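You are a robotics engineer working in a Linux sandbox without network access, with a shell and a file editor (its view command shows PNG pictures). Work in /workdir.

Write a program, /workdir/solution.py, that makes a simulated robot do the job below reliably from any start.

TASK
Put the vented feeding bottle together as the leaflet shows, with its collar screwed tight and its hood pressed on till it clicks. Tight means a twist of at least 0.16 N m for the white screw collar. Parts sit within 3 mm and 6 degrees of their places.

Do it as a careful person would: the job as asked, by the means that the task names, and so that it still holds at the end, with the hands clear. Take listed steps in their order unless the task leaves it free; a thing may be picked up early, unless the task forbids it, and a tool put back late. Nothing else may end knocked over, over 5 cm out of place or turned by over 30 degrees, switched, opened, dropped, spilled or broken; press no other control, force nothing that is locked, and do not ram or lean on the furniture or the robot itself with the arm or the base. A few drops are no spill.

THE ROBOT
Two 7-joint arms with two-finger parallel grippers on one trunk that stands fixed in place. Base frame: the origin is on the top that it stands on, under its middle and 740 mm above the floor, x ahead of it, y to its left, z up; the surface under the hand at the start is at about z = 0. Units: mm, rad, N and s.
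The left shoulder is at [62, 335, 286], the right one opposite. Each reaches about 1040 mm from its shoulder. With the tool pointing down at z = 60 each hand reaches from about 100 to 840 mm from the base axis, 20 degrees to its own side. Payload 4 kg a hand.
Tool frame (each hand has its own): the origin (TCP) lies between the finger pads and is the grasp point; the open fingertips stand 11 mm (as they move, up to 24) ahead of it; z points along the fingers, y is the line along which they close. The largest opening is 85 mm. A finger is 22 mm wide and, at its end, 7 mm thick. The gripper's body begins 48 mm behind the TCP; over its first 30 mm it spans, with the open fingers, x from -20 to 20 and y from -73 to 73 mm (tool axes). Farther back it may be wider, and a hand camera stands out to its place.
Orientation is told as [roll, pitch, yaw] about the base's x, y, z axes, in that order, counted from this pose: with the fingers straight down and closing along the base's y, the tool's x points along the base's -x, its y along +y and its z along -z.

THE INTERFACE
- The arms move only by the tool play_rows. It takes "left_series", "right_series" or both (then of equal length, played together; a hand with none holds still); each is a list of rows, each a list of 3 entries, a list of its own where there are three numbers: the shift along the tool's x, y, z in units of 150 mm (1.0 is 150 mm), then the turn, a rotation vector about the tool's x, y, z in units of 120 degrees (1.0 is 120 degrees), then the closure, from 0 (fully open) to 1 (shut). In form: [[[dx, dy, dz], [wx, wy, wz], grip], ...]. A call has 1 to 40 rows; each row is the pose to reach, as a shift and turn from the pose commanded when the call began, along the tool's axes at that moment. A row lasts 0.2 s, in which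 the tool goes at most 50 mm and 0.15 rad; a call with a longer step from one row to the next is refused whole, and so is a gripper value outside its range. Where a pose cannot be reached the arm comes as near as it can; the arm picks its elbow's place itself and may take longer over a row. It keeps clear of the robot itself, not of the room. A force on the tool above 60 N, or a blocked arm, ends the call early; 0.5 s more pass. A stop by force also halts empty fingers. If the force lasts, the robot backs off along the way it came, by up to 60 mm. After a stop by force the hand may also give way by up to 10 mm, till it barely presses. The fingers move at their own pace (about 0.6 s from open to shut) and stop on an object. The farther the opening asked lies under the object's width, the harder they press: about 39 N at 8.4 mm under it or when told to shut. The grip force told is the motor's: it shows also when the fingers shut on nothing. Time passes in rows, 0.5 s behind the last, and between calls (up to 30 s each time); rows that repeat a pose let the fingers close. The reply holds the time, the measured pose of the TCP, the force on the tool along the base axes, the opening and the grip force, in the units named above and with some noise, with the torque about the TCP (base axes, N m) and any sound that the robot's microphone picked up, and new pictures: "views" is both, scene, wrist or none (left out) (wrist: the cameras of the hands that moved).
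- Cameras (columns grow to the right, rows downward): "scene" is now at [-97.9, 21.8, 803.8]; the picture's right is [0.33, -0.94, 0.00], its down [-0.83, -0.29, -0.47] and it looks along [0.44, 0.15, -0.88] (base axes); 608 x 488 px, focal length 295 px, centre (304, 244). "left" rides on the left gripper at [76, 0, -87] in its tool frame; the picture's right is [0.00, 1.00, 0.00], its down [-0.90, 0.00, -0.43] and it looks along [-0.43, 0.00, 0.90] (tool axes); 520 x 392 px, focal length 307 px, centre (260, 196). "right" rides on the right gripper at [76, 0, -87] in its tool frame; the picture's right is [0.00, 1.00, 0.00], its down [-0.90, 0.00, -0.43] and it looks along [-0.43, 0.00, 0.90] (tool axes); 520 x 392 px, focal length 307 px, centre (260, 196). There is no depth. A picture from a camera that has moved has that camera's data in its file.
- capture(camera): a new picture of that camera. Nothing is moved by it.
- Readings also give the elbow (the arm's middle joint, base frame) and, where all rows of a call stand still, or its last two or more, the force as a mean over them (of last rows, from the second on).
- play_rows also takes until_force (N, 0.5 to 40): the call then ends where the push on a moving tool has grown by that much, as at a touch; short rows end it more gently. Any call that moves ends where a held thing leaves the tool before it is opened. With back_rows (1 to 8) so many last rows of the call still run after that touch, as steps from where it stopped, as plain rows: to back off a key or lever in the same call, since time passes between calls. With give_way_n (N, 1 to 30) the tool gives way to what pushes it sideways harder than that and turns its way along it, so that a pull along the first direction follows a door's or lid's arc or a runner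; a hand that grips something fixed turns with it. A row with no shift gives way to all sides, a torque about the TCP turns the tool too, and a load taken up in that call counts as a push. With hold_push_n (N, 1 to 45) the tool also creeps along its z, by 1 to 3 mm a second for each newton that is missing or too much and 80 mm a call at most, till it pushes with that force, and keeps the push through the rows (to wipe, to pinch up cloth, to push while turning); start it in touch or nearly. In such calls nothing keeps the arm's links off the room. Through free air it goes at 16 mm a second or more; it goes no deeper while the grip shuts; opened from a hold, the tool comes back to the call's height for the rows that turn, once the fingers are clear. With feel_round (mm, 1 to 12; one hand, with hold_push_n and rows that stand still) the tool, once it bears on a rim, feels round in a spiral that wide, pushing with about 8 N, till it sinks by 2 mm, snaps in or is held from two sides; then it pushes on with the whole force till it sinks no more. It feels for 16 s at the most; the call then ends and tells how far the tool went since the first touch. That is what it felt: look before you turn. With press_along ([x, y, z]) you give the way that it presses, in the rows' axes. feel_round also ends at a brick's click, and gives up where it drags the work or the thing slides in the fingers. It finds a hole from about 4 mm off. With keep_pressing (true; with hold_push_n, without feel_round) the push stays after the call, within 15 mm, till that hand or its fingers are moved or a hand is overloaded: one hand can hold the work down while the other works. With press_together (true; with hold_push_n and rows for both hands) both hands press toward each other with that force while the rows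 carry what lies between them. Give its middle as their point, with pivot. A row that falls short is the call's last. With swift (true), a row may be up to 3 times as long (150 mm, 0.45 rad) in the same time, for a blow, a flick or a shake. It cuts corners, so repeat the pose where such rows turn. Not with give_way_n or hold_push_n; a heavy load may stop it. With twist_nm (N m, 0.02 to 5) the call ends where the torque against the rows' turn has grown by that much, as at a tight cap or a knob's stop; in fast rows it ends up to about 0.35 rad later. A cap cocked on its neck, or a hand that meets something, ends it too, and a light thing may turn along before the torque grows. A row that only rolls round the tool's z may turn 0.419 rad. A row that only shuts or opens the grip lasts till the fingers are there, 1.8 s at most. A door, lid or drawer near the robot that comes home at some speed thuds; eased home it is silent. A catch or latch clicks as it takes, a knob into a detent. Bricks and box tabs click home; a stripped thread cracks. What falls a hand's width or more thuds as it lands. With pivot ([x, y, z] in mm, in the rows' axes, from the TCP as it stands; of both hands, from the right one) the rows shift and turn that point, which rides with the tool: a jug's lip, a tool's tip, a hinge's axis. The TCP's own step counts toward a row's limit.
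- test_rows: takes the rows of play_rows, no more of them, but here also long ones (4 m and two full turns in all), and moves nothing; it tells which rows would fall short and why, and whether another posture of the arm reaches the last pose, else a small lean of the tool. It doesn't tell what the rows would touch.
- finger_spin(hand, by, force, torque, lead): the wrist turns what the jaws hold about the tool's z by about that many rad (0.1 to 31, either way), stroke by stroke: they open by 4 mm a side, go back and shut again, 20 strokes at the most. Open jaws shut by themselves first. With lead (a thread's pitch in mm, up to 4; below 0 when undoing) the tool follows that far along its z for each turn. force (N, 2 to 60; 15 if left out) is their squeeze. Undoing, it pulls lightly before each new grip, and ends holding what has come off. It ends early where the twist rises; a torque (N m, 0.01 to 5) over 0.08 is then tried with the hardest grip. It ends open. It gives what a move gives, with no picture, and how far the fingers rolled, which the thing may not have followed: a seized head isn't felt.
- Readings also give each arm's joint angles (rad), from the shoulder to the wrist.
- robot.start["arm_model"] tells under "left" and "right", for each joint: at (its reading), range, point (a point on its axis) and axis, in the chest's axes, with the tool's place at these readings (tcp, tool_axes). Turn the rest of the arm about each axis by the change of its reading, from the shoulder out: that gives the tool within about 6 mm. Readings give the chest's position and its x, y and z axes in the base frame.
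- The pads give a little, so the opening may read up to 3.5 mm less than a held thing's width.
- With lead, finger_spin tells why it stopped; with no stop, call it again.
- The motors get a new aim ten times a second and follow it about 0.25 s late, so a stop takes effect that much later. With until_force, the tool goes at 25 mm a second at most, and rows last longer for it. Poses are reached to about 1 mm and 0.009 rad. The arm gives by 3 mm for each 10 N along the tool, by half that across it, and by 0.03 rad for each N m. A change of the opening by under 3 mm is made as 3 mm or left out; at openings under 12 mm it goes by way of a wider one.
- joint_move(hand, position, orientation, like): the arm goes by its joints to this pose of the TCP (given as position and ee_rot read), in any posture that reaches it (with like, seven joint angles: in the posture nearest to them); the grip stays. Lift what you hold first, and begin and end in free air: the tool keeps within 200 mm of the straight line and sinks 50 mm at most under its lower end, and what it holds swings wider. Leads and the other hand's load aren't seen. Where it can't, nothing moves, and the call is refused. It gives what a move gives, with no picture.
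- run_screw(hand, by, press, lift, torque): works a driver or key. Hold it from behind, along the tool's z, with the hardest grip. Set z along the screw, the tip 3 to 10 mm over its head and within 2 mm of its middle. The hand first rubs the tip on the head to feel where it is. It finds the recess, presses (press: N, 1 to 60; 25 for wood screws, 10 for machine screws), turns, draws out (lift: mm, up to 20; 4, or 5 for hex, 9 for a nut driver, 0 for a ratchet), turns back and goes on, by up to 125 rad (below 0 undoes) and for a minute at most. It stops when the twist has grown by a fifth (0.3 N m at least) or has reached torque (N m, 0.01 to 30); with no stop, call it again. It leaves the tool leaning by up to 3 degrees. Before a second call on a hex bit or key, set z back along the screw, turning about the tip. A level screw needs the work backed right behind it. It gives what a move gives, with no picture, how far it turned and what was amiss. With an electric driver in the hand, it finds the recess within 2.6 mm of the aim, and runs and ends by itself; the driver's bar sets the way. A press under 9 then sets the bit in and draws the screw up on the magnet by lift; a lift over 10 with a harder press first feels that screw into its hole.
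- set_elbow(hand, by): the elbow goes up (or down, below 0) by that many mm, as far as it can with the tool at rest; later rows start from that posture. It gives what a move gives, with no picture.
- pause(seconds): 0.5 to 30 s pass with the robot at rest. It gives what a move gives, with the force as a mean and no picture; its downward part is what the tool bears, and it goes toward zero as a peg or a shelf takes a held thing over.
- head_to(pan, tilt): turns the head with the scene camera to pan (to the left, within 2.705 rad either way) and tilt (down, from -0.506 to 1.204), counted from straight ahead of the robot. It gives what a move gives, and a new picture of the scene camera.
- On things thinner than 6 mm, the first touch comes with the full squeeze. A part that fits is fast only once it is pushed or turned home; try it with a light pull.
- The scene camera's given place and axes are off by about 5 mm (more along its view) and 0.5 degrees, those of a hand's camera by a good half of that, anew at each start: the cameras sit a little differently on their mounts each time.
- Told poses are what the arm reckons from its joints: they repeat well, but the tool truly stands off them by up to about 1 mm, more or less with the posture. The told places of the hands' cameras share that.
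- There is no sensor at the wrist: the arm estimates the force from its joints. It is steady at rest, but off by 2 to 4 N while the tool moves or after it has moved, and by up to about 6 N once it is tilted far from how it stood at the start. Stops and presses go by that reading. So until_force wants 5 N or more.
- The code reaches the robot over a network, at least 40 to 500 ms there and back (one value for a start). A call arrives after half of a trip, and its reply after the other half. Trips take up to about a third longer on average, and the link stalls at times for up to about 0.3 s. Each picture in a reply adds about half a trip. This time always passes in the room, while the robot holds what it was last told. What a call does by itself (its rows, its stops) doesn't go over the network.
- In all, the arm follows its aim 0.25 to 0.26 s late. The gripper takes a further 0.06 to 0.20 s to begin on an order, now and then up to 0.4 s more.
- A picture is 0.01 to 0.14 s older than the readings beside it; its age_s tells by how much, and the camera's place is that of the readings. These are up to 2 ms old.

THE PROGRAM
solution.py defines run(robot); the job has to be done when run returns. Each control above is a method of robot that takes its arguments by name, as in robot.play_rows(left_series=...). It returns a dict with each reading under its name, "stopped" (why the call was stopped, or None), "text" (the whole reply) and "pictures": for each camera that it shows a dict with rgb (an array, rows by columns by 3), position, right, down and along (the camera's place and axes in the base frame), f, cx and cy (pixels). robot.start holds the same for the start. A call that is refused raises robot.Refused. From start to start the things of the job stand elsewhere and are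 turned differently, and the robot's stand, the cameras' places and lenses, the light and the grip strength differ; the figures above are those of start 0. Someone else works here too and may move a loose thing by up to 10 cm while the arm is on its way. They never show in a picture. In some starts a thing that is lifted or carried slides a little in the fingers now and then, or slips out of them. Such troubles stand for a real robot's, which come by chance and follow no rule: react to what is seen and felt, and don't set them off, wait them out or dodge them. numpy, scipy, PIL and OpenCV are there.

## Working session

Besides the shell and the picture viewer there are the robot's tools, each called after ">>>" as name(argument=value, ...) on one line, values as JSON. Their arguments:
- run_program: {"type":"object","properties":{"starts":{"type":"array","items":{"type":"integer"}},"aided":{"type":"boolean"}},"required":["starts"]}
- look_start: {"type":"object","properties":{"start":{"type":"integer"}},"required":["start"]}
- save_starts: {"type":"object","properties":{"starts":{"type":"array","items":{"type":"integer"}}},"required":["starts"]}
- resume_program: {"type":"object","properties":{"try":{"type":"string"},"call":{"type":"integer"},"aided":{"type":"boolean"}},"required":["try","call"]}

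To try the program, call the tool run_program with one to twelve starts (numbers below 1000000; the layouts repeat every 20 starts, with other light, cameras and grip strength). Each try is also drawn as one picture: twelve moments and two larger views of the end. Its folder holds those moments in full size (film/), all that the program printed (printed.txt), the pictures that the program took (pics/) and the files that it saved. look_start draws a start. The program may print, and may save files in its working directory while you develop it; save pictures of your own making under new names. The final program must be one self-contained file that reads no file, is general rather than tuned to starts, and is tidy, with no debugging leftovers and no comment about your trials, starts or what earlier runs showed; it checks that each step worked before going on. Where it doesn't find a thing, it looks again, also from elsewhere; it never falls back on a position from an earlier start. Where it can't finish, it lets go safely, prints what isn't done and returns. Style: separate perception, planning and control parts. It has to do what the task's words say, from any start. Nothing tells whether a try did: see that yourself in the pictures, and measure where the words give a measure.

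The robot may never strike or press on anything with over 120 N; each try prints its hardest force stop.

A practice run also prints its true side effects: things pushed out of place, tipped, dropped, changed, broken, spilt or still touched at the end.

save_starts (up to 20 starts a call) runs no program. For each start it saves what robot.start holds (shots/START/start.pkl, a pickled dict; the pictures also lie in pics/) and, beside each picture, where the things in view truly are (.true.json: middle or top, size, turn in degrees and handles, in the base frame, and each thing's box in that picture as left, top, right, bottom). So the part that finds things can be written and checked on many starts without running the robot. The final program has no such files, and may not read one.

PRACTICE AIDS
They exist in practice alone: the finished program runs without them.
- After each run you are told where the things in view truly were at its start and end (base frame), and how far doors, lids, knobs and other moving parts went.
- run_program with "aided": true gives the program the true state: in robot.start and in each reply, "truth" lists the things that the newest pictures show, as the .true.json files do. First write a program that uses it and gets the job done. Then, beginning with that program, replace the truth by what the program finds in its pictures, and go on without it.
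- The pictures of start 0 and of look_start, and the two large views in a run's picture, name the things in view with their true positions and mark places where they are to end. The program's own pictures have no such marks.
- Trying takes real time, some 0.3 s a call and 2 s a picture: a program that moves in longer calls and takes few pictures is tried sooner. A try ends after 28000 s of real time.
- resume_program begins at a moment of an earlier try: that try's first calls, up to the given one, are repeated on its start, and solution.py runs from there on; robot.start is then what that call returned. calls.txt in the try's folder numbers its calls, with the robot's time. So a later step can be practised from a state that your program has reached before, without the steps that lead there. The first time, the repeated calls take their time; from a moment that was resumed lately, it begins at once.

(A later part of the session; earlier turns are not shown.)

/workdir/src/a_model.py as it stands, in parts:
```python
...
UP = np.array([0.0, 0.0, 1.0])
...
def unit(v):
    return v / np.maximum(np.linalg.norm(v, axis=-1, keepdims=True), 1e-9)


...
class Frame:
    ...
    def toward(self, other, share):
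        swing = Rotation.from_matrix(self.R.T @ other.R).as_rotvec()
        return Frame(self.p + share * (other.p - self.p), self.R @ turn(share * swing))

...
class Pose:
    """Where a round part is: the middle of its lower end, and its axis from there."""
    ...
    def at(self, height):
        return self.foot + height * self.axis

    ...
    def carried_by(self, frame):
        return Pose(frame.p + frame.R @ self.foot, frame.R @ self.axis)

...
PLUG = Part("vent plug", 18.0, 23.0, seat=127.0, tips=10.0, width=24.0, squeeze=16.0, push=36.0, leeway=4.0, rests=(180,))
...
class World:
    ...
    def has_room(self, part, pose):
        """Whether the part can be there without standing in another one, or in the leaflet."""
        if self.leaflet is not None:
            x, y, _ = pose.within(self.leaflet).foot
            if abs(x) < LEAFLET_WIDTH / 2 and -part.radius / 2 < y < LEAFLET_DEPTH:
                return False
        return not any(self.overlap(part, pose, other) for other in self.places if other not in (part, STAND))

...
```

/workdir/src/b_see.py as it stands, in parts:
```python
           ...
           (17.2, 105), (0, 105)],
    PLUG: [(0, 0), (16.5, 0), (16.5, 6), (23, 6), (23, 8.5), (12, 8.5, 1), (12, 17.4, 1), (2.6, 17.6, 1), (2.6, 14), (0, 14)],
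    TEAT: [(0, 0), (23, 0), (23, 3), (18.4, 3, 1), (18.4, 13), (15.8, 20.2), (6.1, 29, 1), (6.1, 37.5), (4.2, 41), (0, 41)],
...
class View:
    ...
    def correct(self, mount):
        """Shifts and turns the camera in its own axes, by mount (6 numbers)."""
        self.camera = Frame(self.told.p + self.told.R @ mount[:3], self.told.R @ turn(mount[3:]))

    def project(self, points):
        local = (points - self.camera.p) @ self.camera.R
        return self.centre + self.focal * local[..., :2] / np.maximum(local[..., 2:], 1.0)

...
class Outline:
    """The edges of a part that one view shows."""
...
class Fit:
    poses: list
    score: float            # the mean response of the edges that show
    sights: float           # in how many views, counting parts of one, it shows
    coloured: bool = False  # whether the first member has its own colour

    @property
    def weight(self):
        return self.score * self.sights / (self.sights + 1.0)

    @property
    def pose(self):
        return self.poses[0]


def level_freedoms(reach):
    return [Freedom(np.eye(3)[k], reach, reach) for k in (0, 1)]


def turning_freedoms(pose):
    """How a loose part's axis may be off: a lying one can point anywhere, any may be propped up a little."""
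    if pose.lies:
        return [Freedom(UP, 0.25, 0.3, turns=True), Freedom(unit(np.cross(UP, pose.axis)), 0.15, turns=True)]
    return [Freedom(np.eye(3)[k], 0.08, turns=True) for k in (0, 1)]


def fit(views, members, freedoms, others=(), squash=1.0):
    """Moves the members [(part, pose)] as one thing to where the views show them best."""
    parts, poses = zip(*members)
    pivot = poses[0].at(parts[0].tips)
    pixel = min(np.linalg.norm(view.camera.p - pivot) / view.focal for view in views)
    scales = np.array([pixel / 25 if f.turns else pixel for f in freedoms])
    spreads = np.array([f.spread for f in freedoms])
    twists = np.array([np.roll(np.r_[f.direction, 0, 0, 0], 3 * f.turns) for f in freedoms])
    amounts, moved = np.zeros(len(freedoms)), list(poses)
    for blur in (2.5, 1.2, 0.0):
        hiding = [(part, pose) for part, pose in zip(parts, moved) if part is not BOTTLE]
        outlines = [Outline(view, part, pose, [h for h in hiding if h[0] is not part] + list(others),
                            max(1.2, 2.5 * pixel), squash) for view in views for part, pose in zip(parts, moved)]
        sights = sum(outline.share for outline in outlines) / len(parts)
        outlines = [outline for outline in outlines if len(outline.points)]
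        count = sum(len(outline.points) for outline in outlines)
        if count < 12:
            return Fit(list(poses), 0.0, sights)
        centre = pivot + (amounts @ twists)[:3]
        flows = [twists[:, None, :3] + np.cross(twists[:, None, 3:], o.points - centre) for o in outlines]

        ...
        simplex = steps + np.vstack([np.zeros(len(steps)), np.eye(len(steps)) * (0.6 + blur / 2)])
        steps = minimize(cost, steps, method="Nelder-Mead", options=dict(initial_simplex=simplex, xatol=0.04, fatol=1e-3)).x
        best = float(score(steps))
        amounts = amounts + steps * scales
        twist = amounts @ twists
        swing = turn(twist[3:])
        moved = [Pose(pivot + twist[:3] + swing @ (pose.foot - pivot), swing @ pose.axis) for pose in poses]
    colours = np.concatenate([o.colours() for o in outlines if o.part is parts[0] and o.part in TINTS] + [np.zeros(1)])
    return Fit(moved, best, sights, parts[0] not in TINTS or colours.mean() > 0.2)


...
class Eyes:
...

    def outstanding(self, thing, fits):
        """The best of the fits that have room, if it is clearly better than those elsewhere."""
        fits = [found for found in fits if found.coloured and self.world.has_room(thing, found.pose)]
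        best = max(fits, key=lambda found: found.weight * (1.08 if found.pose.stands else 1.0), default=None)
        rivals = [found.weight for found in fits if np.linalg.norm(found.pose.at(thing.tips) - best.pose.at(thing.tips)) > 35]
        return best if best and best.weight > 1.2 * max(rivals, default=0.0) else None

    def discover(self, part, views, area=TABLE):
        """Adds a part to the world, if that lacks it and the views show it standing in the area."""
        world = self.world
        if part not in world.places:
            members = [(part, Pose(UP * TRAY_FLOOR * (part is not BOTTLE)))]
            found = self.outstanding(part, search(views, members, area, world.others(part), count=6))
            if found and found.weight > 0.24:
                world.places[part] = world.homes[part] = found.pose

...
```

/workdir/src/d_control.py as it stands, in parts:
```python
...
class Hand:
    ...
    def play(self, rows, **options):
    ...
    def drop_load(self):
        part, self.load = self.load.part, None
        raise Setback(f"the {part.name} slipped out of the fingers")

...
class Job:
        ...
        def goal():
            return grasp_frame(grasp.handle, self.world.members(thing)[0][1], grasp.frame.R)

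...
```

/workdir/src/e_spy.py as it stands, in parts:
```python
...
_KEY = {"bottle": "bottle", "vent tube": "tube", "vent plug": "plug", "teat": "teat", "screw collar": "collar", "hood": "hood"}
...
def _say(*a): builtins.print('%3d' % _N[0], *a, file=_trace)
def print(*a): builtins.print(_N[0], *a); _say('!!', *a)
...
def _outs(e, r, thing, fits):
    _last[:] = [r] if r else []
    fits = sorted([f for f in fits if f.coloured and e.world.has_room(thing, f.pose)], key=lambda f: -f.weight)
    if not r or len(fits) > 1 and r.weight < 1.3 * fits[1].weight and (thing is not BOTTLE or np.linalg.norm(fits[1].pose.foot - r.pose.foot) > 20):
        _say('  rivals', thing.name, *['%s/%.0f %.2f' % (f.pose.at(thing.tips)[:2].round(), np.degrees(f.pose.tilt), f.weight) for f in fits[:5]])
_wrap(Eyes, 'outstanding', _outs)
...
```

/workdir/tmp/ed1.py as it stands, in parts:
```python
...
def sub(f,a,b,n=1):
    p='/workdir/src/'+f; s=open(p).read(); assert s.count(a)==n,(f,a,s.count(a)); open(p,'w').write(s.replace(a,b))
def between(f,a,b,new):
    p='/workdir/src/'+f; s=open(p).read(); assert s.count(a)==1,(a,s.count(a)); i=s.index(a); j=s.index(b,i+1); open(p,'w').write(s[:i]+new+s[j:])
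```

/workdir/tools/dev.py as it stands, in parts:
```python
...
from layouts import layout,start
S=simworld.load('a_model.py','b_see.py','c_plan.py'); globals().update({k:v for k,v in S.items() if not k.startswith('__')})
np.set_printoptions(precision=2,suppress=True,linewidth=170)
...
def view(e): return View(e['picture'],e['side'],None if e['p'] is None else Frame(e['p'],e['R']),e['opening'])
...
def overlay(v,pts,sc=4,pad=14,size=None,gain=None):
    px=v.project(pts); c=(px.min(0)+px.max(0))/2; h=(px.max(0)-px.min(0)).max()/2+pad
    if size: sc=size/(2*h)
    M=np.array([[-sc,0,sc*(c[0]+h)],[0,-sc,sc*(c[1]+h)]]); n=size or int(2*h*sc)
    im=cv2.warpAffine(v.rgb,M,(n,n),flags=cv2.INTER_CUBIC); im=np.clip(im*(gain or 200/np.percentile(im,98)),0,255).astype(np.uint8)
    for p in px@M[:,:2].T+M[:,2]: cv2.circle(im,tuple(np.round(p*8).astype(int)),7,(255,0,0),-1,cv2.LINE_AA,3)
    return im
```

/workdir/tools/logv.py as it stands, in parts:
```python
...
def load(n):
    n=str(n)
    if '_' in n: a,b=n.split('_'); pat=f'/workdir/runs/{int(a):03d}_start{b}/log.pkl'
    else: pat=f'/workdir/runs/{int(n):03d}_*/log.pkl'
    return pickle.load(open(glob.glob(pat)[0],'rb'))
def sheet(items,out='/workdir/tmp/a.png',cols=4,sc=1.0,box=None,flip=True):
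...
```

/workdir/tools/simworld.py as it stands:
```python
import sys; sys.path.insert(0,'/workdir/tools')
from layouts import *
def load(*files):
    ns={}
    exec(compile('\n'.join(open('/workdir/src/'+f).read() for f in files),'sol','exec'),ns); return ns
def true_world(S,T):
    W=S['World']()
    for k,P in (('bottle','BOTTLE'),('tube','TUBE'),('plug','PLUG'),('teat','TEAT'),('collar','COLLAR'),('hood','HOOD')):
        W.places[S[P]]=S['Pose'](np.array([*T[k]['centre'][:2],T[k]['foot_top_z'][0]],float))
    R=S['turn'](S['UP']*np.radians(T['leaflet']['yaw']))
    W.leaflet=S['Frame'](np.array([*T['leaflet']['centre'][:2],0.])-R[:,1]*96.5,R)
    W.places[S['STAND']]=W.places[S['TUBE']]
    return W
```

```bash
cd /workdir; export OMP_NUM_THREADS=1 OPENBLAS_NUM_THREADS=1; cat tools/logv.py; cat > tmp/v1.py <<'E'
import sys; sys.path.insert(0,'/workdir/tools')
from dev import *
L=load('30_28'); it=[]
def tp(e,inv):
    t=e['T']['plug']; c=np.array(t['centre']); return Pose(c+UP*9,-UP) if inv else Pose(c-UP*9)
for n,inv in ((57,0),(65,0),(72,0),(95,0),(115,1),(120,1),(139,1),(141,1)):
    e=[e for e in L if e['n']==n][0]; v=view(e); v.correct(e['mount']); p=tp(e,inv)
    pts=Outline(v,PLUG,p,spacing=4).points
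    a=overlay(v,pts,size=330,pad=8); 
    px=v.project(pts); c=(px.min(0)+px.max(0))/2; h=(px.max(0)-px.min(0)).max()/2+8; sc=330/(2*h)
    M=np.array([[-sc,0,sc*(c[0]+h)],[0,-sc,sc*(c[1]+h)]])
    b=cv2.warpAffine(v.rgb,M,(330,330),flags=cv2.INTER_CUBIC); b=np.clip(b*200/np.percentile(b,98),0,255).astype(np.uint8)
    it+=[(f'{n} inv{inv}',b),('',a)]
sheet(it,cols=4,sc=1)
E
python3 tmp/v1.py
```

```text
import sys,pickle,glob,numpy as np,cv2
def load(n):
    n=str(n)
    if '_' in n: a,b=n.split('_'); pat=f'/workdir/runs/{int(a):03d}_start{b}/log.pkl'
    else: pat=f'/workdir/runs/{int(n):03d}_*/log.pkl'
    return pickle.load(open(glob.glob(pat)[0],'rb'))
def sheet(items,out='/workdir/tmp/a.png',cols=4,sc=1.0,box=None,flip=True):
    ims=[]
    for label,im in items:
        im=np.ascontiguousarray(im[::-1,::-1,::-1]) if im.shape[1]==520 and flip else np.ascontiguousarray(im[:,:,::-1])
        if box: im=im[box[1]:box[3],box[0]:box[2]]
        im=cv2.resize(im,None,fx=sc,fy=sc,interpolation=cv2.INTER_CUBIC if sc>1 else cv2.INTER_AREA); cv2.putText(im,label,(4,16),0,0.5,(0,255,255),1); ims.append(im)
    h=max(i.shape[0] for i in ims); w=max(i.shape[1] for i in ims); M=np.zeros((h*((len(ims)+cols-1)//cols),w*cols,3),np.uint8)
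    for k,i in enumerate(ims): M[k//cols*h:k//cols*h+i.shape[0],k%cols*w:k%cols*w+i.shape[1]]=i
    cv2.imwrite(out,M)
if __name__=='__main__':
    L=load(sys.argv[1]); a,b=int(sys.argv[2]),int(sys.argv[3])
    box=tuple(map(int,sys.argv[6].split(','))) if len(sys.argv)>6 else None
    sheet([(f"{i} {e['tag']} {e['part'] or ''}",e['picture']['rgb']) for i,e in enumerate(L) if a<=i<b],'/workdir/tmp/a.png',int(sys.argv[4]),float(sys.argv[5]),box)
```

View /workdir/tmp/a.png

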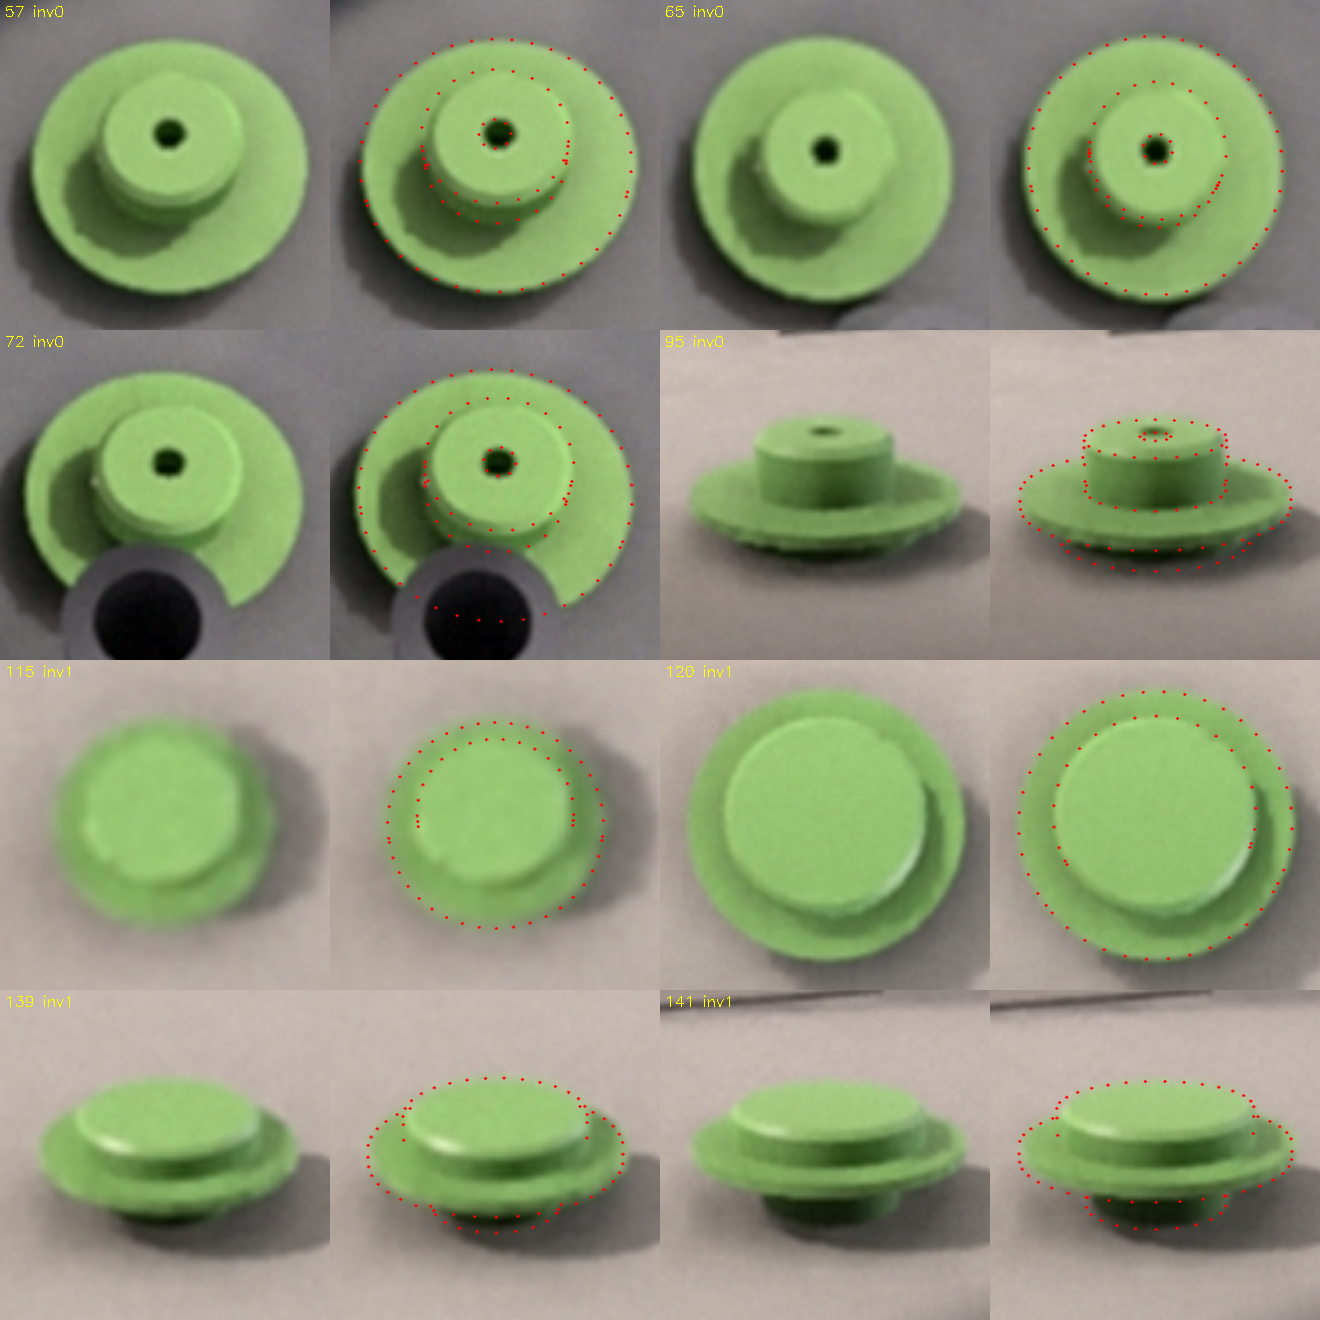

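```bash
cd /workdir; export OMP_NUM_THREADS=1 OPENBLAS_NUM_THREADS=1; cat tmp/ed1.py | head -20; python3 - <<'E'
import sys; sys.path.insert(0,'/workdir/tmp'); from ed1 import *
sub('b_see.py','PLUG: [(0, 0), (16.5, 0), (16.5, 6)','PLUG: [(0, 0), (16.5, 0, 1), (16.5, 6)')
sub('b_see.py','''    coloured: bool = False  # whether the first member has its own colour
''','''    length: float = 0.0     # of all the edges that show
    coloured: bool = False  # whether the first member has its own colour
''')
sub('b_see.py','''    @property
    def pose(self):
        return self.poses[0]
''','''    @property
    def evidence(self):
        """How much of the picture it explains: for the choice between poses at one place."""
        return (self.score - 0.15) * self.length

    @property
    def pose(self):
        return self.poses[0]
''')
sub('b_see.py','''        outlines = [Outline(view, part, pose, [h for h in hiding if h[0] is not part] + list(others),
                            max(1.2, 2.5 * pixel), squash) for view in views for part, pose in zip(parts, moved)]''','''        outlines = [Outline(view, part, pose, [h for h in hiding if h[0] is not part] + list(others), spacing, squash)
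                    for view in views for part, pose in zip(parts, moved)]''')
sub('b_see.py','''    amounts, moved = np.zeros(len(freedoms)), list(poses)
''','''    amounts, moved, spacing = np.zeros(len(freedoms)), list(poses), max(1.2, 2.5 * pixel)
''')
sub('b_see.py','return Fit(moved, best, sights, parts[0]','return Fit(moved, best, sights, count * spacing, parts[0]')
E
cat > tmp/v2.py <<'E'
import sys; sys.path.insert(0,'/workdir/tools')
from dev import *
L=load('30_28')
for e in L:
    if not 54<e['n']<175 or 'plug' not in e['now']: continue
    v=view(e); v.correct(e['mount']); t=e['T']['plug']; c=np.array(t['centre'])
    out=[]
    for p in (Pose(c-UP*9),Pose(c+UP*9,-UP)):
        f=fit([v],[(PLUG,p)],level_freedoms(10)+turning_freedoms(p)); out.append('%.2f/%.0f'%(f.score,f.evidence))
    print(e['n'],t['tilt'],'%.0f'%np.linalg.norm(c-v.camera.p),out)
E
python3 tmp/v2.py; python3 -c "
import pickle
L=pickle.load(open('runs/030_start28/log.pkl','rb')); print([e['T']['plug'] for e in L if e['n']==120])"
```

```text
import re
def sub(f,a,b,n=1):
    p='/workdir/src/'+f; s=open(p).read(); assert s.count(a)==n,(f,a,s.count(a)); open(p,'w').write(s.replace(a,b))
def between(f,a,b,new):
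    p='/workdir/src/'+f; s=open(p).read(); assert s.count(a)==1,(a,s.count(a)); i=s.index(a); j=s.index(b,i+1); open(p,'w').write(s[:i]+new+s[j:])
55 0 266 ['0.80/216', '0.81/187']
57 0 192 ['0.79/206', '0.78/176']
61 0 125 ['0.82/201', '0.55/107']
65 0 260 ['0.75/200', '0.78/179']
66 0 260 ['0.75/199', '0.78/178']
70 0 257 ['0.77/205', '0.71/158']
72 0 184 ['0.69/171', '0.58/120']
76 0 132 ['0.43/89', '0.55/112']
89 0 264 ['0.84/245', '0.82/192']
93 0 265 ['0.70/196', '0.51/107']
95 0 193 ['0.63/169', '0.39/67']
99 0 136 ['0.57/145', '0.41/75']
115 180 473 ['0.62/169', '0.87/215']
118 180 261 ['0.53/123', '0.87/203']
120 180 187 ['0.60/142', '0.88/203']
124 180 135 ['0.50/111', '0.83/190']
135 180 277 ['0.71/201', '0.96/231']
139 180 265 ['0.56/148', '0.80/188']
141 180 188 ['0.41/89', '0.70/155']
145 180 132 ['0.32/59', '0.67/152']
159 0 474 ['0.80/231', '0.72/171']
160 0 474 ['0.79/230', '0.73/173']
161 0 474 ['0.80/233', '0.73/173']
164 0 578 ['0.00/-0', '0.00/-0']
167 0 270 ['0.74/200', '0.71/161']
169 0 195 ['0.71/178', '0.65/141']
173 0 141 ['0.69/144', '0.53/87']
[{'name': 'green vent plug', 'centre': [591.0, -347.0, 9.0], 'size': [46.0, 46.0, 18.0], 'yaw': 29.0, 'tilt': 180, 'foot_top_z': [0.0, 18.0]}]
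```

```bash
cd /workdir; export OMP_NUM_THREADS=1 OPENBLAS_NUM_THREADS=1; python3 - <<'E'
import sys; sys.path.insert(0,'/workdir/tmp'); from ed1 import *
between('b_see.py','    def outstanding(self, thing, fits):','    def discover(','''    def outstanding(self, thing, fits):
        """The best of the fits that have room, if it is clearly better than those elsewhere."""
        fits = sorted((found for found in fits if found.coloured and self.world.has_room(thing, found.pose)),
                      key=lambda found: -found.weight)
        here = [found for found in fits if np.linalg.norm(found.pose.at(thing.tips) - fits[0].pose.at(thing.tips)) < 35]
        if not fits or fits[0].weight <= 1.2 * max((found.weight for found in fits if found not in here), default=0.0):
            return None
        return max((found for found in here if found.weight > 0.75 * fits[0].weight),
                   key=lambda found: found.evidence * (1.05 if found.pose.stands else 1.0))

''')
sub('e_spy.py',"'%s/%.0f %.2f' % (f.pose.at(thing.tips)[:2].round(), np.degrees(f.pose.tilt), f.weight)","'%s/%.0f %.2f %.0f' % (f.pose.at(thing.tips)[:2].round(), np.degrees(f.pose.tilt), f.weight, f.evidence)")
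E
cat > src/f_drop.py <<'E'


# ---------------------------------------------------------------- development: practice drops
_rng, _plan = [], {}
_move, _seize = Hand.move, Job.take
def _take(job, part):
    if not _rng:
        import zlib
        _rng.append(np.random.default_rng(zlib.crc32(job.link.robot.start['pictures']['scene']['rgb'].tobytes())))
    hand = _seize(job, part)
    if part not in _plan and _KEY[part.name] in DROPS:
        _plan[part] = [int(_rng[0].choice([0, 0, 1, 1, 1, 2])), _rng[0].uniform(0.15, 1.0)]
    return hand
Job.take = _take
def _mv(hand, goal, stride=30.0):
    plan = hand.load and _plan.get(hand.load.part)
    if plan:
        plan[0] -= 1
        if plan[0] == -1:
            start = hand.frame
            _move(hand, start.toward(goal, plan[1]), stride)
            part = hand.load.part
            _say('DROP', part.name, hand.load.pose.carried_by(hand.frame).foot)
            builtins.print('DROP', part.name, hand.load.pose.carried_by(hand.frame).foot.round())
            hand.asked = part.width + 6
            load, hand.load = hand.load, None
            step = start.R.T @ unit(goal.p - start.p) * 12
            hand.play([(step * k, np.zeros(3)) for k in (1, 2, 3)] + [(step * 3, np.zeros(3))] * 3)
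            hand.load = load
            hand.drop_load()
    return _move(hand, goal, stride)
Hand.move = _mv
E
cat > tools/build.sh <<'E'
#!/bin/bash
cd /workdir/src; cat a_model.py b_see.py c_plan.py d_control.py ${1:+e_spy.py} ${2:+f_drop.py} > ../solution.py; cd ..
[ -n "$2" ] && echo "DROPS = '$2'" >> solution.py
python3 -m pyflakes solution.py 2>/dev/null | grep -v "imported but\|redefinition"; python3 -c "import solution"; rm -f trace.txt; wc -l solution.py
E
tools/build.sh spy "plug teat collar hood"; python3 -c "
import pickle; s=pickle.load(open('shots/0/start.pkl','rb')); print(s['pictures'].keys())"
```

```text
1882 solution.py
dict_keys(['scene', 'right', 'left'])
```

>>> run_program(starts=[0,1,2,3,4,5], aided=true)

```text
start 0: the program ran to its end; ended at 2026 s after 693 calls; force stops 0; side effects: none; picture: runs/031_start0/film.png
truly, at the start (base frame, mm): wide-neck feeding bottle middle [239.0, 134.0, 63.0], turned -76.0 degrees; blue vent tube middle [266.0, 330.0, 65.0], turned -88.0 degrees; green vent plug middle [254.0, 260.0, 13.0], turned -88.0 degrees; yellow latex teat middle [282.0, -1.0, 25.0], turned -122.0 degrees; white screw collar middle [274.0, -76.0, 21.0], turned -122.0 degrees; blue teat hood middle [210.0, -116.0, 25.0], turned -122.0 degrees; feeding bottle leaflet middle [561.0, 109.0, 133.0], turned -73.0 degrees; teat parts tray middle [259.0, -66.0, 7.0], turned -122.0 degrees; vent parts tray middle [257.0, 295.0, 32.0], turned -88.0 degrees
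truly, at the end (base frame, mm): wide-neck feeding bottle middle [243.0, 144.0, 63.0], turned -76.0 degrees; blue vent tube middle [242.0, 144.0, 73.0], turned -87.0 degrees; yellow latex teat middle [242.0, 144.0, 156.0], turned -33.0 degrees; white screw collar middle [243.0, 144.0, 131.0], turned -113.0 degrees; blue teat hood middle [210.0, -116.0, 25.0], turned -122.0 degrees; teat parts tray middle [259.0, -66.0, 7.0], turned -122.0 degrees; feeding bottle leaflet middle [561.0, 109.0, 133.0], turned -73.0 degrees
DROP vent plug [223. 117. 154.]
70 Another attempt is needed: the vent plug slipped out of the fingers.
DROP teat [283.   0.  95.]
120 Another attempt is needed: the teat slipped out of the fingers.
133 Another attempt is needed: the teat is not where it was.
180 Another attempt is needed: the teat slipped out of the fingers.
DROP screw collar [245.  -5. 198.]
286 Another attempt is needed: the screw collar slipped out of the fingers.
346 Another attempt is needed: the collar got tight before it was down.
382 Another attempt is needed: the collar got tight before it was down.
417 Another attempt is needed: the collar got tight before it was down.
471 Another attempt is needed: the collar got tight before it was down.
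506 Another attempt is needed: the collar got tight before it was down.
542 Another attempt is needed: the collar got tight before it was down.
596 Another attempt is needed: the collar got tight before it was down.
633 Another attempt is needed: the collar got tight before it was down.
669 Another attempt is needed: the collar got tight before it was down.
693 Stopped, because 9 attempts at the screw collar went wrong. Not done: the hood is not fitted; the collar is not tight; the hood has not clicked.

start 1: the program ran to its end; ended at 790 s after 320 calls; force stops 0; side effects: none; picture: runs/031_start1/film.png
truly, at the start (base frame, mm): wide-neck feeding bottle middle [360.0, -84.0, 63.0], turned 148.0 degrees; blue vent tube middle [525.0, -191.0, 65.0], turned 135.0 degrees; green vent plug middle [485.0, -131.0, 13.0], turned 135.0 degrees; yellow latex teat middle [303.0, 11.0, 25.0], turned 138.0 degrees; white screw collar middle [231.0, 32.0, 21.0], turned 138.0 degrees; blue teat hood middle [203.0, 102.0, 25.0], turned 138.0 degrees; vent parts tray middle [507.0, -159.0, 32.0], turned 135.0 degrees; feeding bottle leaflet middle [205.0, -190.0, 133.0], turned 135.0 degrees; teat parts tray middle [243.0, 45.0, 7.0], turned 138.0 degrees
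truly, at the end (base frame, mm): wide-neck feeding bottle middle [360.0, -84.0, 63.0], turned 148.0 degrees; blue vent tube middle [359.0, -83.0, 73.0], turned 136.0 degrees; yellow latex teat middle [360.0, -83.0, 156.0], turned -173.0 degrees; white screw collar middle [218.0, -40.0, 30.0], turned 74.0 degrees; blue teat hood middle [203.0, 98.0, 25.0], turned 136.0 degrees; feeding bottle leaflet middle [205.0, -190.0, 133.0], turned 135.0 degrees; teat parts tray middle [241.0, 43.0, 7.0], turned 137.0 degrees
DROP vent plug [ 405. -135.  155.]
66 Another attempt is needed: the vent plug slipped out of the fingers.
DROP teat [351. -48. 167.]
116 Another attempt is needed: the teat slipped out of the fingers.
163 Another attempt is needed: the teat is not where it was.
177 Another attempt is needed: the teat is not where it was.
DROP screw collar [285.   3. 198.]
260 Another attempt is needed: the screw collar slipped out of the fingers.
268 Another attempt is needed: the screw collar is not where it was.
282 Another attempt is needed: the screw collar is not where it was.
320 Stopped, because the screw collar is not to be found. Not done: the screw collar is not fitted; the hood is not fitted; the collar is not tight; the hood has not clicked.

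start 2: the program ran to its end; ended at 1284 s after 550 calls; force stops 0; side effects: none; picture: runs/031_start2/film.png
truly, at the start (base frame, mm): wide-neck feeding bottle middle [216.0, -18.0, 63.0], turned -55.0 degrees; blue vent tube middle [222.0, 169.0, 65.0], turned -81.0 degrees; green vent plug middle [218.0, 98.0, 13.0], turned -81.0 degrees; yellow latex teat middle [194.0, -155.0, 25.0], turned -77.0 degrees; white screw collar middle [241.0, -214.0, 21.0], turned -77.0 degrees; blue teat hood middle [225.0, -288.0, 25.0], turned -77.0 degrees; feeding bottle leaflet middle [480.0, 20.0, 133.0], turned -104.0 degrees; vent parts tray middle [217.0, 133.0, 32.0], turned -81.0 degrees
truly, at the end (base frame, mm): wide-neck feeding bottle middle [216.0, -20.0, 63.0], turned -58.0 degrees; blue vent tube middle [217.0, -20.0, 73.0], turned -84.0 degrees; yellow latex teat middle [218.0, -20.0, 156.0], turned -66.0 degrees; white screw collar middle [252.0, 32.0, 24.0], turned 35.0 degrees; blue teat hood middle [222.0, -281.0, 25.0], turned -77.0 degrees; feeding bottle leaflet middle [480.0, 20.0, 133.0], turned -104.0 degrees
DROP vent plug [189. -48. 153.]
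71 Another attempt is needed: the vent plug slipped out of the fingers.
100 Another attempt is needed: the fingers didn't get hold of the vent plug.
113 Another attempt is needed: the vent plug is not where it was.
158 Another attempt is needed: the fingers didn't get hold of the vent plug.
211 Another attempt is needed: the vent plug slipped out of the fingers.
232 Another attempt is needed: the vent plug slipped out of the fingers.
DROP teat [ 195. -156.  128.]
315 Another attempt is needed: the teat slipped out of the fingers.
328 Another attempt is needed: the fingers touched something on their way to the teat.
DROP screw collar [221.  17. 198.]
381 Another attempt is needed: the screw collar slipped out of the fingers.
388 Another attempt is needed: the screw collar is not where it was.
396 Another attempt is needed: the screw collar is not where it was.
433 Another attempt is needed: the screw collar is not where it was.
442 Another attempt is needed: the screw collar is not where it was.
455 Another attempt is needed: the screw collar is not where it was.
493 Another attempt is needed: the screw collar is not where it was.
502 Another attempt is needed: the screw collar is not where it was.
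515 Another attempt is needed: the screw collar is not where it was.
550 Stopped, because 9 attempts at the screw collar went wrong. Not done: the screw collar is not fitted; the hood is not fitted; the collar is not tight; the hood has not clicked.

start 3: the program ran to its end; ended at 1424 s after 624 calls; force stops 0; side effects: none; picture: runs/031_start3/film.png
truly, at the start (base frame, mm): wide-neck feeding bottle middle [223.0, 4.0, 63.0], turned -103.0 degrees; blue vent tube middle [240.0, 183.0, 65.0], turned -93.0 degrees; green vent plug middle [221.0, 114.0, 13.0], turned -93.0 degrees; yellow latex teat middle [208.0, -106.0, 25.0], turned -104.0 degrees; white screw collar middle [225.0, -180.0, 21.0], turned -104.0 degrees; blue teat hood middle [177.0, -239.0, 25.0], turned -104.0 degrees; feeding bottle leaflet middle [505.0, -2.0, 133.0], turned -87.0 degrees; vent parts tray middle [228.0, 149.0, 32.0], turned -93.0 degrees; teat parts tray middle [207.0, -176.0, 7.0], turned -104.0 degrees
truly, at the end (base frame, mm): wide-neck feeding bottle middle [222.0, 6.0, 63.0], turned -100.0 degrees; blue vent tube middle [222.0, 5.0, 73.0], turned -91.0 degrees; yellow latex teat middle [221.0, 6.0, 156.0], turned -104.0 degrees; white screw collar middle [221.0, 6.0, 155.0], turned 166.0 degrees; blue teat hood middle [173.0, -245.0, 25.0], turned -104.0 degrees; feeding bottle leaflet middle [505.0, -2.0, 133.0], turned -87.0 degrees; teat parts tray middle [207.0, -176.0, 7.0], turned -104.0 degrees
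DROP vent plug [221. 115. 139.]
63 Another attempt is needed: the vent plug slipped out of the fingers.
DROP teat [ 208. -107.  105.]
116 Another attempt is needed: the teat slipped out of the fingers.
DROP screw collar [233. -34. 199.]
163 Another attempt is needed: the screw collar slipped out of the fingers.
274 Another attempt is needed: the bottle is not where it was.
306 Another attempt is needed: the bottle is not where it was.
338 Another attempt is needed: the bottle is not where it was.
404 Another attempt is needed: the bottle is not where it was.
436 Another attempt is needed: the bottle is not where it was.
468 Another attempt is needed: the bottle is not where it was.
533 Another attempt is needed: the bottle is not where it was.
565 Another attempt is needed: the bottle is not where it was.
597 Another attempt is needed: the bottle is not where it was.
624 Stopped, because 9 attempts at the screw collar went wrong. Not done: the hood is not fitted; the collar is not tight; the hood has not clicked.

start 4: the program ran to its end; ended at 1581 s after 706 calls; force stops 0; side effects: feeder hood on the floor; picture: runs/031_start4/film.png
truly, at the start (base frame, mm): wide-neck feeding bottle middle [225.0, 123.0, 63.0], turned -121.0 degrees; blue vent tube middle [246.0, 331.0, 65.0], turned -69.0 degrees; green vent plug middle [258.0, 260.0, 13.0], turned -69.0 degrees; yellow latex teat middle [258.0, 17.0, 25.0], turned -98.0 degrees; white screw collar middle [282.0, -55.0, 21.0], turned -98.0 degrees; blue teat hood middle [240.0, -118.0, 25.0], turned -98.0 degrees; feeding bottle leaflet middle [534.0, 17.0, 133.0], turned -88.0 degrees; teat parts tray middle [264.0, -53.0, 7.0], turned -98.0 degrees; vent parts tray middle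 [250.0, 295.0, 32.0], turned -69.0 degrees
truly, at the end (base frame, mm): wide-neck feeding bottle middle [225.0, 124.0, 63.0], turned -116.0 degrees; yellow latex teat middle [224.0, 124.0, 156.0], turned -113.0 degrees; white screw collar middle [225.0, 124.0, 131.0], turned -107.0 degrees; blue teat hood middle [60.0, -581.0, -719.0], turned -70.0 degrees; teat parts tray middle [262.0, -59.0, 7.0], turned -98.0 degrees; feeding bottle leaflet middle [534.0, 17.0, 133.0], turned -88.0 degrees
72 Another attempt is needed: the vent tube doesn't go on.
132 Another attempt is needed: the vent tube doesn't go on.
DROP vent plug [235. 148. 155.]
187 Another attempt is needed: the vent plug slipped out of the fingers.
211 Another attempt is needed: the vent plug slipped out of the fingers.
DROP teat [258.  17. 150.]
266 Another attempt is needed: the teat slipped out of the fingers.
327 A look is left out: the robot refused joint_move (it found no way there; nothing moved).
344 Another attempt is needed: the teat slipped out of the fingers.
347 A look is left out: the robot refused joint_move (it found no way there; nothing moved).
DROP screw collar [277. -63.  68.]
424 Another attempt is needed: the screw collar slipped out of the fingers.
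DROP hood [192.  34. 198.]
512 Another attempt is needed: the hood slipped out of the fingers.
581 Another attempt is needed: the hood has been moved.
585 A look is left out: the robot refused joint_move (it found no way there; nothing moved).
585 A look is left out: the robot refused joint_move (it found no way there; nothing moved).
585 A look is left out: the robot refused joint_move (it found no way there; nothing moved).
662 Another attempt is needed: the hood slipped out of the fingers.
701 Stopped, because the hood is not to be found. Not done: the hood is not fitted; the hood has not clicked.

start 5: the program ran to its end; ended at 353 s after 146 calls; force stops 0; side effects: none; picture: runs/031_start5/film.png
truly, at the start (base frame, mm): wide-neck feeding bottle middle [130.0, 130.0, 63.0], turned -78.0 degrees; blue vent tube middle [201.0, 337.0, 65.0], turned -89.0 degrees; green vent plug middle [187.0, 266.0, 13.0], turned -89.0 degrees; yellow latex teat middle [189.0, -4.0, 25.0], turned -65.0 degrees; white screw collar middle [248.0, -52.0, 21.0], turned -65.0 degrees; blue teat hood middle [246.0, -128.0, 25.0], turned -65.0 degrees; feeding bottle leaflet middle [508.0, 105.0, 133.0], turned -93.0 degrees; teat parts tray middle [231.0, -60.0, 7.0], turned -65.0 degrees
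truly, at the end (base frame, mm): wide-neck feeding bottle middle [131.0, 128.0, 63.0], turned -78.0 degrees; blue vent tube middle [130.0, 129.0, 73.0], turned -84.0 degrees; green vent plug middle [101.0, 156.0, 22.0], turned -130.0 degrees; yellow latex teat middle [189.0, -4.0, 25.0], turned -65.0 degrees; white screw collar middle [248.0, -52.0, 21.0], turned -65.0 degrees; blue teat hood middle [246.0, -128.0, 25.0], turned -65.0 degrees; teat parts tray middle [231.0, -60.0, 7.0], turned -65.0 degrees; feeding bottle leaflet middle [508.0, 105.0, 133.0], turned -93.0 degrees
DROP vent plug [108. 170. 155.]
66 Another attempt is needed: the vent plug slipped out of the fingers.
90 Another attempt is needed: the vent plug slipped out of the fingers.
96 A look is left out: the robot refused joint_move (it found no way there; nothing moved).
96 A look is left out: the robot refused joint_move (it found no way there; nothing moved).
144 Stopped, because the vent plug is not to be found. Not done: the vent plug is not fitted; the teat is not fitted; the screw collar is not fitted; the hood is not fitted; the collar is not tight; the hood has not clicked.
```

```bash
cd /workdir; awk '$1<=150' runs/031_start4/trace.txt | cut -c1-170 | head -90
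```

```text
 22 survey [] plug [-2.4 -0.5  0. ]  teat [-2.8  0.2  0. ]  tube [-0.6 -0.7  0. ]  hood [-3.2  1.4  0. ]  llar [-2.7  1.1  0. ]  ttle [-4.3  0.3  0. ] 
 25 measure r vent tube True 1.06/1.0 err [ 0.7  0.7 -0. ] tilt 0.0/0 [-0.   0.  -0.1] misfit +0.0
 27 measure r vent tube True 1.05/1.0 err [ 0.4 -0.3 -0. ] tilt 0.0/0 [-0.3  0.8  0.1] misfit +0.1
 29 measure r vent tube True 1.02/1.0 err [ 0.4 -0.2 -0. ] tilt 0.0/0 [-0.3  0.7  0.1] misfit +0.0
 32 measure r vent tube True 1.03/1.0 err [ 0.2  0.3 -0. ] tilt 0.0/0 [-0.1  1.6 -1.3] misfit +1.8
 35   feel 7.0 False z 137.5 goal [ 0.3 -0.7 -0.1]
 36 measure r vent tube True 0.90/0.9 err [ 0.2  0.1 -0. ] tilt 0.0/0 [ 0.3  2.1 -1.7] misfit +0.8
 39 take_up vent tube 0.73/1.0 44.8 39.7 [-1.  -0.4 23. ] [ 0.1 -0.  -0.4]
 42 follow vent tube True 0.81/0.9 [-1.5 -0.  -3.7  0.2] [-1.4 -0.1 -3.8 -0. ] err [-1.   0.4  0.7] tilt 0.0/1 44.8 38.9
 42 locate bottle True 0.70/1.0 err [-0.1 -1.1  0. ] tilt 0.0/0
 45 follow vent tube True 0.79/1.0 [-0.1 -0.1  1.   0.4] [-0.  -0.1  0.9 -0. ] err [-0.5  0.6  0.8] tilt 0.0/1 44.8 38.9
 48   feel 6.0 True z 147.5 seat [-0.2  0.4  5.2]
 49   feel 12.0 True z 147.6 seat [0.3 1.4 5.3]
 50   feel 24.0 True z 147.4 seat [0.7 1.8 5.1]
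 53 follow vent tube True 0.81/1.0 [ 0.1 -0.2  0.3  0.2] [ 0.2 -0.1  0.2 -0. ] err [-1.1  0.6  0.6] tilt 0.4/1 44.8 38.6
 53 locate bottle True 0.70/1.0 err [-0.1 -0.9  0. ] tilt 0.0/0
 56 follow vent tube True 0.79/1.0 [-0.2  0.1  0.7  0.4] [-0.1  0.   0.5 -0. ] err [-0.3  0.1  0.2] tilt 0.2/1 44.8 38.5
 59   feel 6.0 True z 147.3 seat [-0.5  0.9  5. ]
 60   feel 12.0 True z 147.4 seat [0.2 1.9 5.1]
 61   feel 24.0 True z 147.3 seat [1.2 2.  5. ]
 64 follow vent tube True 0.80/1.0 [-0.1 -0.2  0.4  0.2] [ 0.  -0.2  0.3 -0. ] err [-1.2  0.1  0.9] tilt 0.2/1 44.8 38.7
 64 locate bottle True 0.70/1.0 err [ 0.  -0.9  0. ] tilt 0.0/0
 67 follow vent tube True 0.79/1.0 [-0.3  0.3  0.9  0.3] [-0.2  0.3  0.8  0. ] err [-0.3  0.4  0.4] tilt 0.2/0 44.8 38.9
 70   feel 6.0 True z 147.5 seat [-0.3 -0.1  5.2]
 71   feel 12.0 True z 147.5 seat [0.6 1.1 5.2]
 72   feel 24.0 True z 147.4 seat [0.  1.3 5.1]
 72 !! Another attempt is needed: the vent tube doesn't go on.
 77   feel 6.0 False z 131.8 seat [ 22.  209.3 -10.5]
 81 locate vent tube True 1.02/1.0 err [-0.7 -1.8 -1.6] tilt 1.5/0
 82   rivals bottle [128. 271.]/0 0.07 18 [297. 271.]/0 0.06 -7 [394. 228.]/0 0.06 34
 82 locate bottle False  err [ 0.  -0.9  0. ] tilt 0.0/0
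 85 locate bottle False 0.40/1.3 err [ 0.  -0.9  0. ] tilt 0.0/0
 87 locate bottle True 0.52/2.2 err [-1.3  0.1  0. ] tilt 0.0/0
 90 measure r vent tube True 1.04/1.0 err [-0.3 -0.6 -1.4] tilt 0.0/0 [ 0.3  2.1 -1.6] misfit +0.1
 92 measure r vent tube True 1.03/1.0 err [-0.2 -0.4 -1.2] tilt 0.0/0 [ 0.3  2.2 -1.5] misfit +0.2
 95   feel 7.0 False z 137.5 goal [-0.2 -0.1  1.1]
 96 measure r vent tube True 0.90/0.9 err [-0.2 -0.5 -0.6] tilt 0.0/0 [ 0.3  2.1 -1.3] misfit +0.3
 99 take_up vent tube 0.70/1.0 44.8 39.8 [-1.6 -0.4 23.3] [ 0.5 -0.  -0.6]
102 follow vent tube True 0.81/0.9 [ 0.1  0.1  0.3 -0.7] [ 0.1  0.1  0.2 -0. ] err [-0.6 -1.  -0.1] tilt 0.0/1 44.8 39.5
102 locate bottle True 0.69/1.0 err [ 0.3 -0.8  0. ] tilt 0.0/0
105 follow vent tube True 0.81/1.0 [-1.4 -0.3 -2.2 -0.4] [-1.4 -0.3 -2.1 -0. ] err [-0.2 -0.4 -1.2] tilt 0.1/0 44.8 39.0
108   feel 6.0 True z 147.4 seat [0.  0.7 3. ]
109   feel 12.0 True z 147.4 seat [0.2 1.2 3. ]
110   feel 24.0 True z 147.4 seat [0.1 1.8 3. ]
113 follow vent tube True 0.80/1.0 [ 0.4 -0.1 -0.3 -0.4] [ 0.4 -0.2 -0.3 -0. ] err [-0.2 -0.8 -0.8] tilt 0.3/0 44.8 39.8
113 locate bottle True 0.70/1.0 err [ 0.2 -0.3  0. ] tilt 0.0/0
116 follow vent tube True 0.80/1.0 [ 0.   0.4 -0.1 -0.4] [-0.   0.4 -0.1 -0. ] err [-0.4 -0.7 -1.2] tilt 0.1/0 44.8 39.6
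119   feel 6.0 True z 147.4 seat [0.2 0.3 3. ]
120   feel 12.0 True z 147.3 seat [0.6 1.1 2.9]
121   feel 24.0 True z 147.6 seat [0.8 1.2 3.2]
124 follow vent tube True 0.81/1.0 [ 0.3 -0.2 -0.4 -0.5] [ 0.4 -0.2 -0.4 -0. ] err [-0.6 -1.3 -0.5] tilt 0.3/0 44.8 38.6
124 locate bottle True 0.69/1.0 err [-0.5 -1.1  0. ] tilt 0.0/0
127 follow vent tube True 0.81/1.0 [ 0.1  0.   0.1 -0.4] [ 0.   0.   0.1 -0. ] err [-0.5 -0.7 -0.6] tilt 0.1/0 44.8 38.6
130   feel 6.0 True z 147.4 seat [0.  0.8 3. ]
131   feel 12.0 True z 147.3 seat [0.4 1.  2.9]
132   feel 24.0 True z 147.8 seat [0.3 2.  3.4]
132 !! Another attempt is needed: the vent tube doesn't go on.
137   feel 6.0 True z 191.4 seat [ 20.6 208.9  47. ]
138     play_rows heard: thud
141   rivals vent tube [362. 219.]/80 0.46 299 [362. 219.]/81 0.46 301 [362. 219.]/81 0.45 304 [358. 220.]/42 0.29 190 [300. 281.]/83 0.29 270
141 locate vent tube True 0.94/0.9 err [-1.9 -0.7  0.1] tilt 80.8/85
142 locate bottle True 0.66/0.4 err [-2.9 -1.5  0. ] tilt 0.0/0
146 measure r vent tube True 0.85/1.0 err [ 0.  -1.2  3.8] tilt 85.5/85 [ 0.3  2.1 -1.4] misfit +0.2
148 measure r vent tube True 0.86/1.0 err [ 0.1 -1.   2.6] tilt 85.6/85 [ 0.2  2.3 -1.6] misfit +1.7
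```

```bash
cd /workdir; grep -h -A4 "follow vent tube" runs/0{2[3-9],30}_*/trace.txt | grep " feel" | awk '{print $3,$4,$6,$NF}' | sort | awk '$1=="6.0"{printf "%s/%s ",$3,$4}'; echo; grep -B3 "slipped" runs/0{2[0-9],30}_*/trace.txt | grep -v measure | cut -c1-200 | head -70
```

```text
137.4/-8.1] 145.8/0.1] 145.9/0.5] 146.0/0.1] 146.0/0.3] 146.0/0.7] 146.0/1.3] 146.1/0.1] 146.1/0.2] 146.1/0.8] 146.1/] 146.2/0.8] 146.2/1.1] 146.2/1.6] 146.3/0.5] 146.4/0.4] 146.4/0.6] 146.5/1.2] 146.6/0.9] 146.6/1.8] 146.8/0.4] 147.0/1.1] 147.0/1.3] 147.0/2.2] 147.1/1.9] 147.2/1.9] 147.3/2.5] 147.4/1.9] 147.9/2.7] 
runs/021_start4/trace.txt- 88   feel 7.0 False z 31.5 goal [-0.5  0.2 -0.3]
runs/021_start4/trace.txt- 91 take_up teat 0.47/0.8 24.8 2.8 (array([ 0.8,  0.2, 22.7]), array([ 3.6, -0. , -8.1]), np.float64(7.9))
runs/021_start4/trace.txt: 92 !! Another attempt is needed: the teat slipped out of the fingers.
--
runs/027_start25/trace.txt- 65 take_up vent plug 0.66/0.7 23.9 43.3 [ 4.1 -0.4 25.3] [ 0.1 -0.   0.1]
runs/027_start25/trace.txt- 67     play_rows heard: thud
runs/027_start25/trace.txt: 67 !! Another attempt is needed: the vent plug slipped out of the fingers.
```

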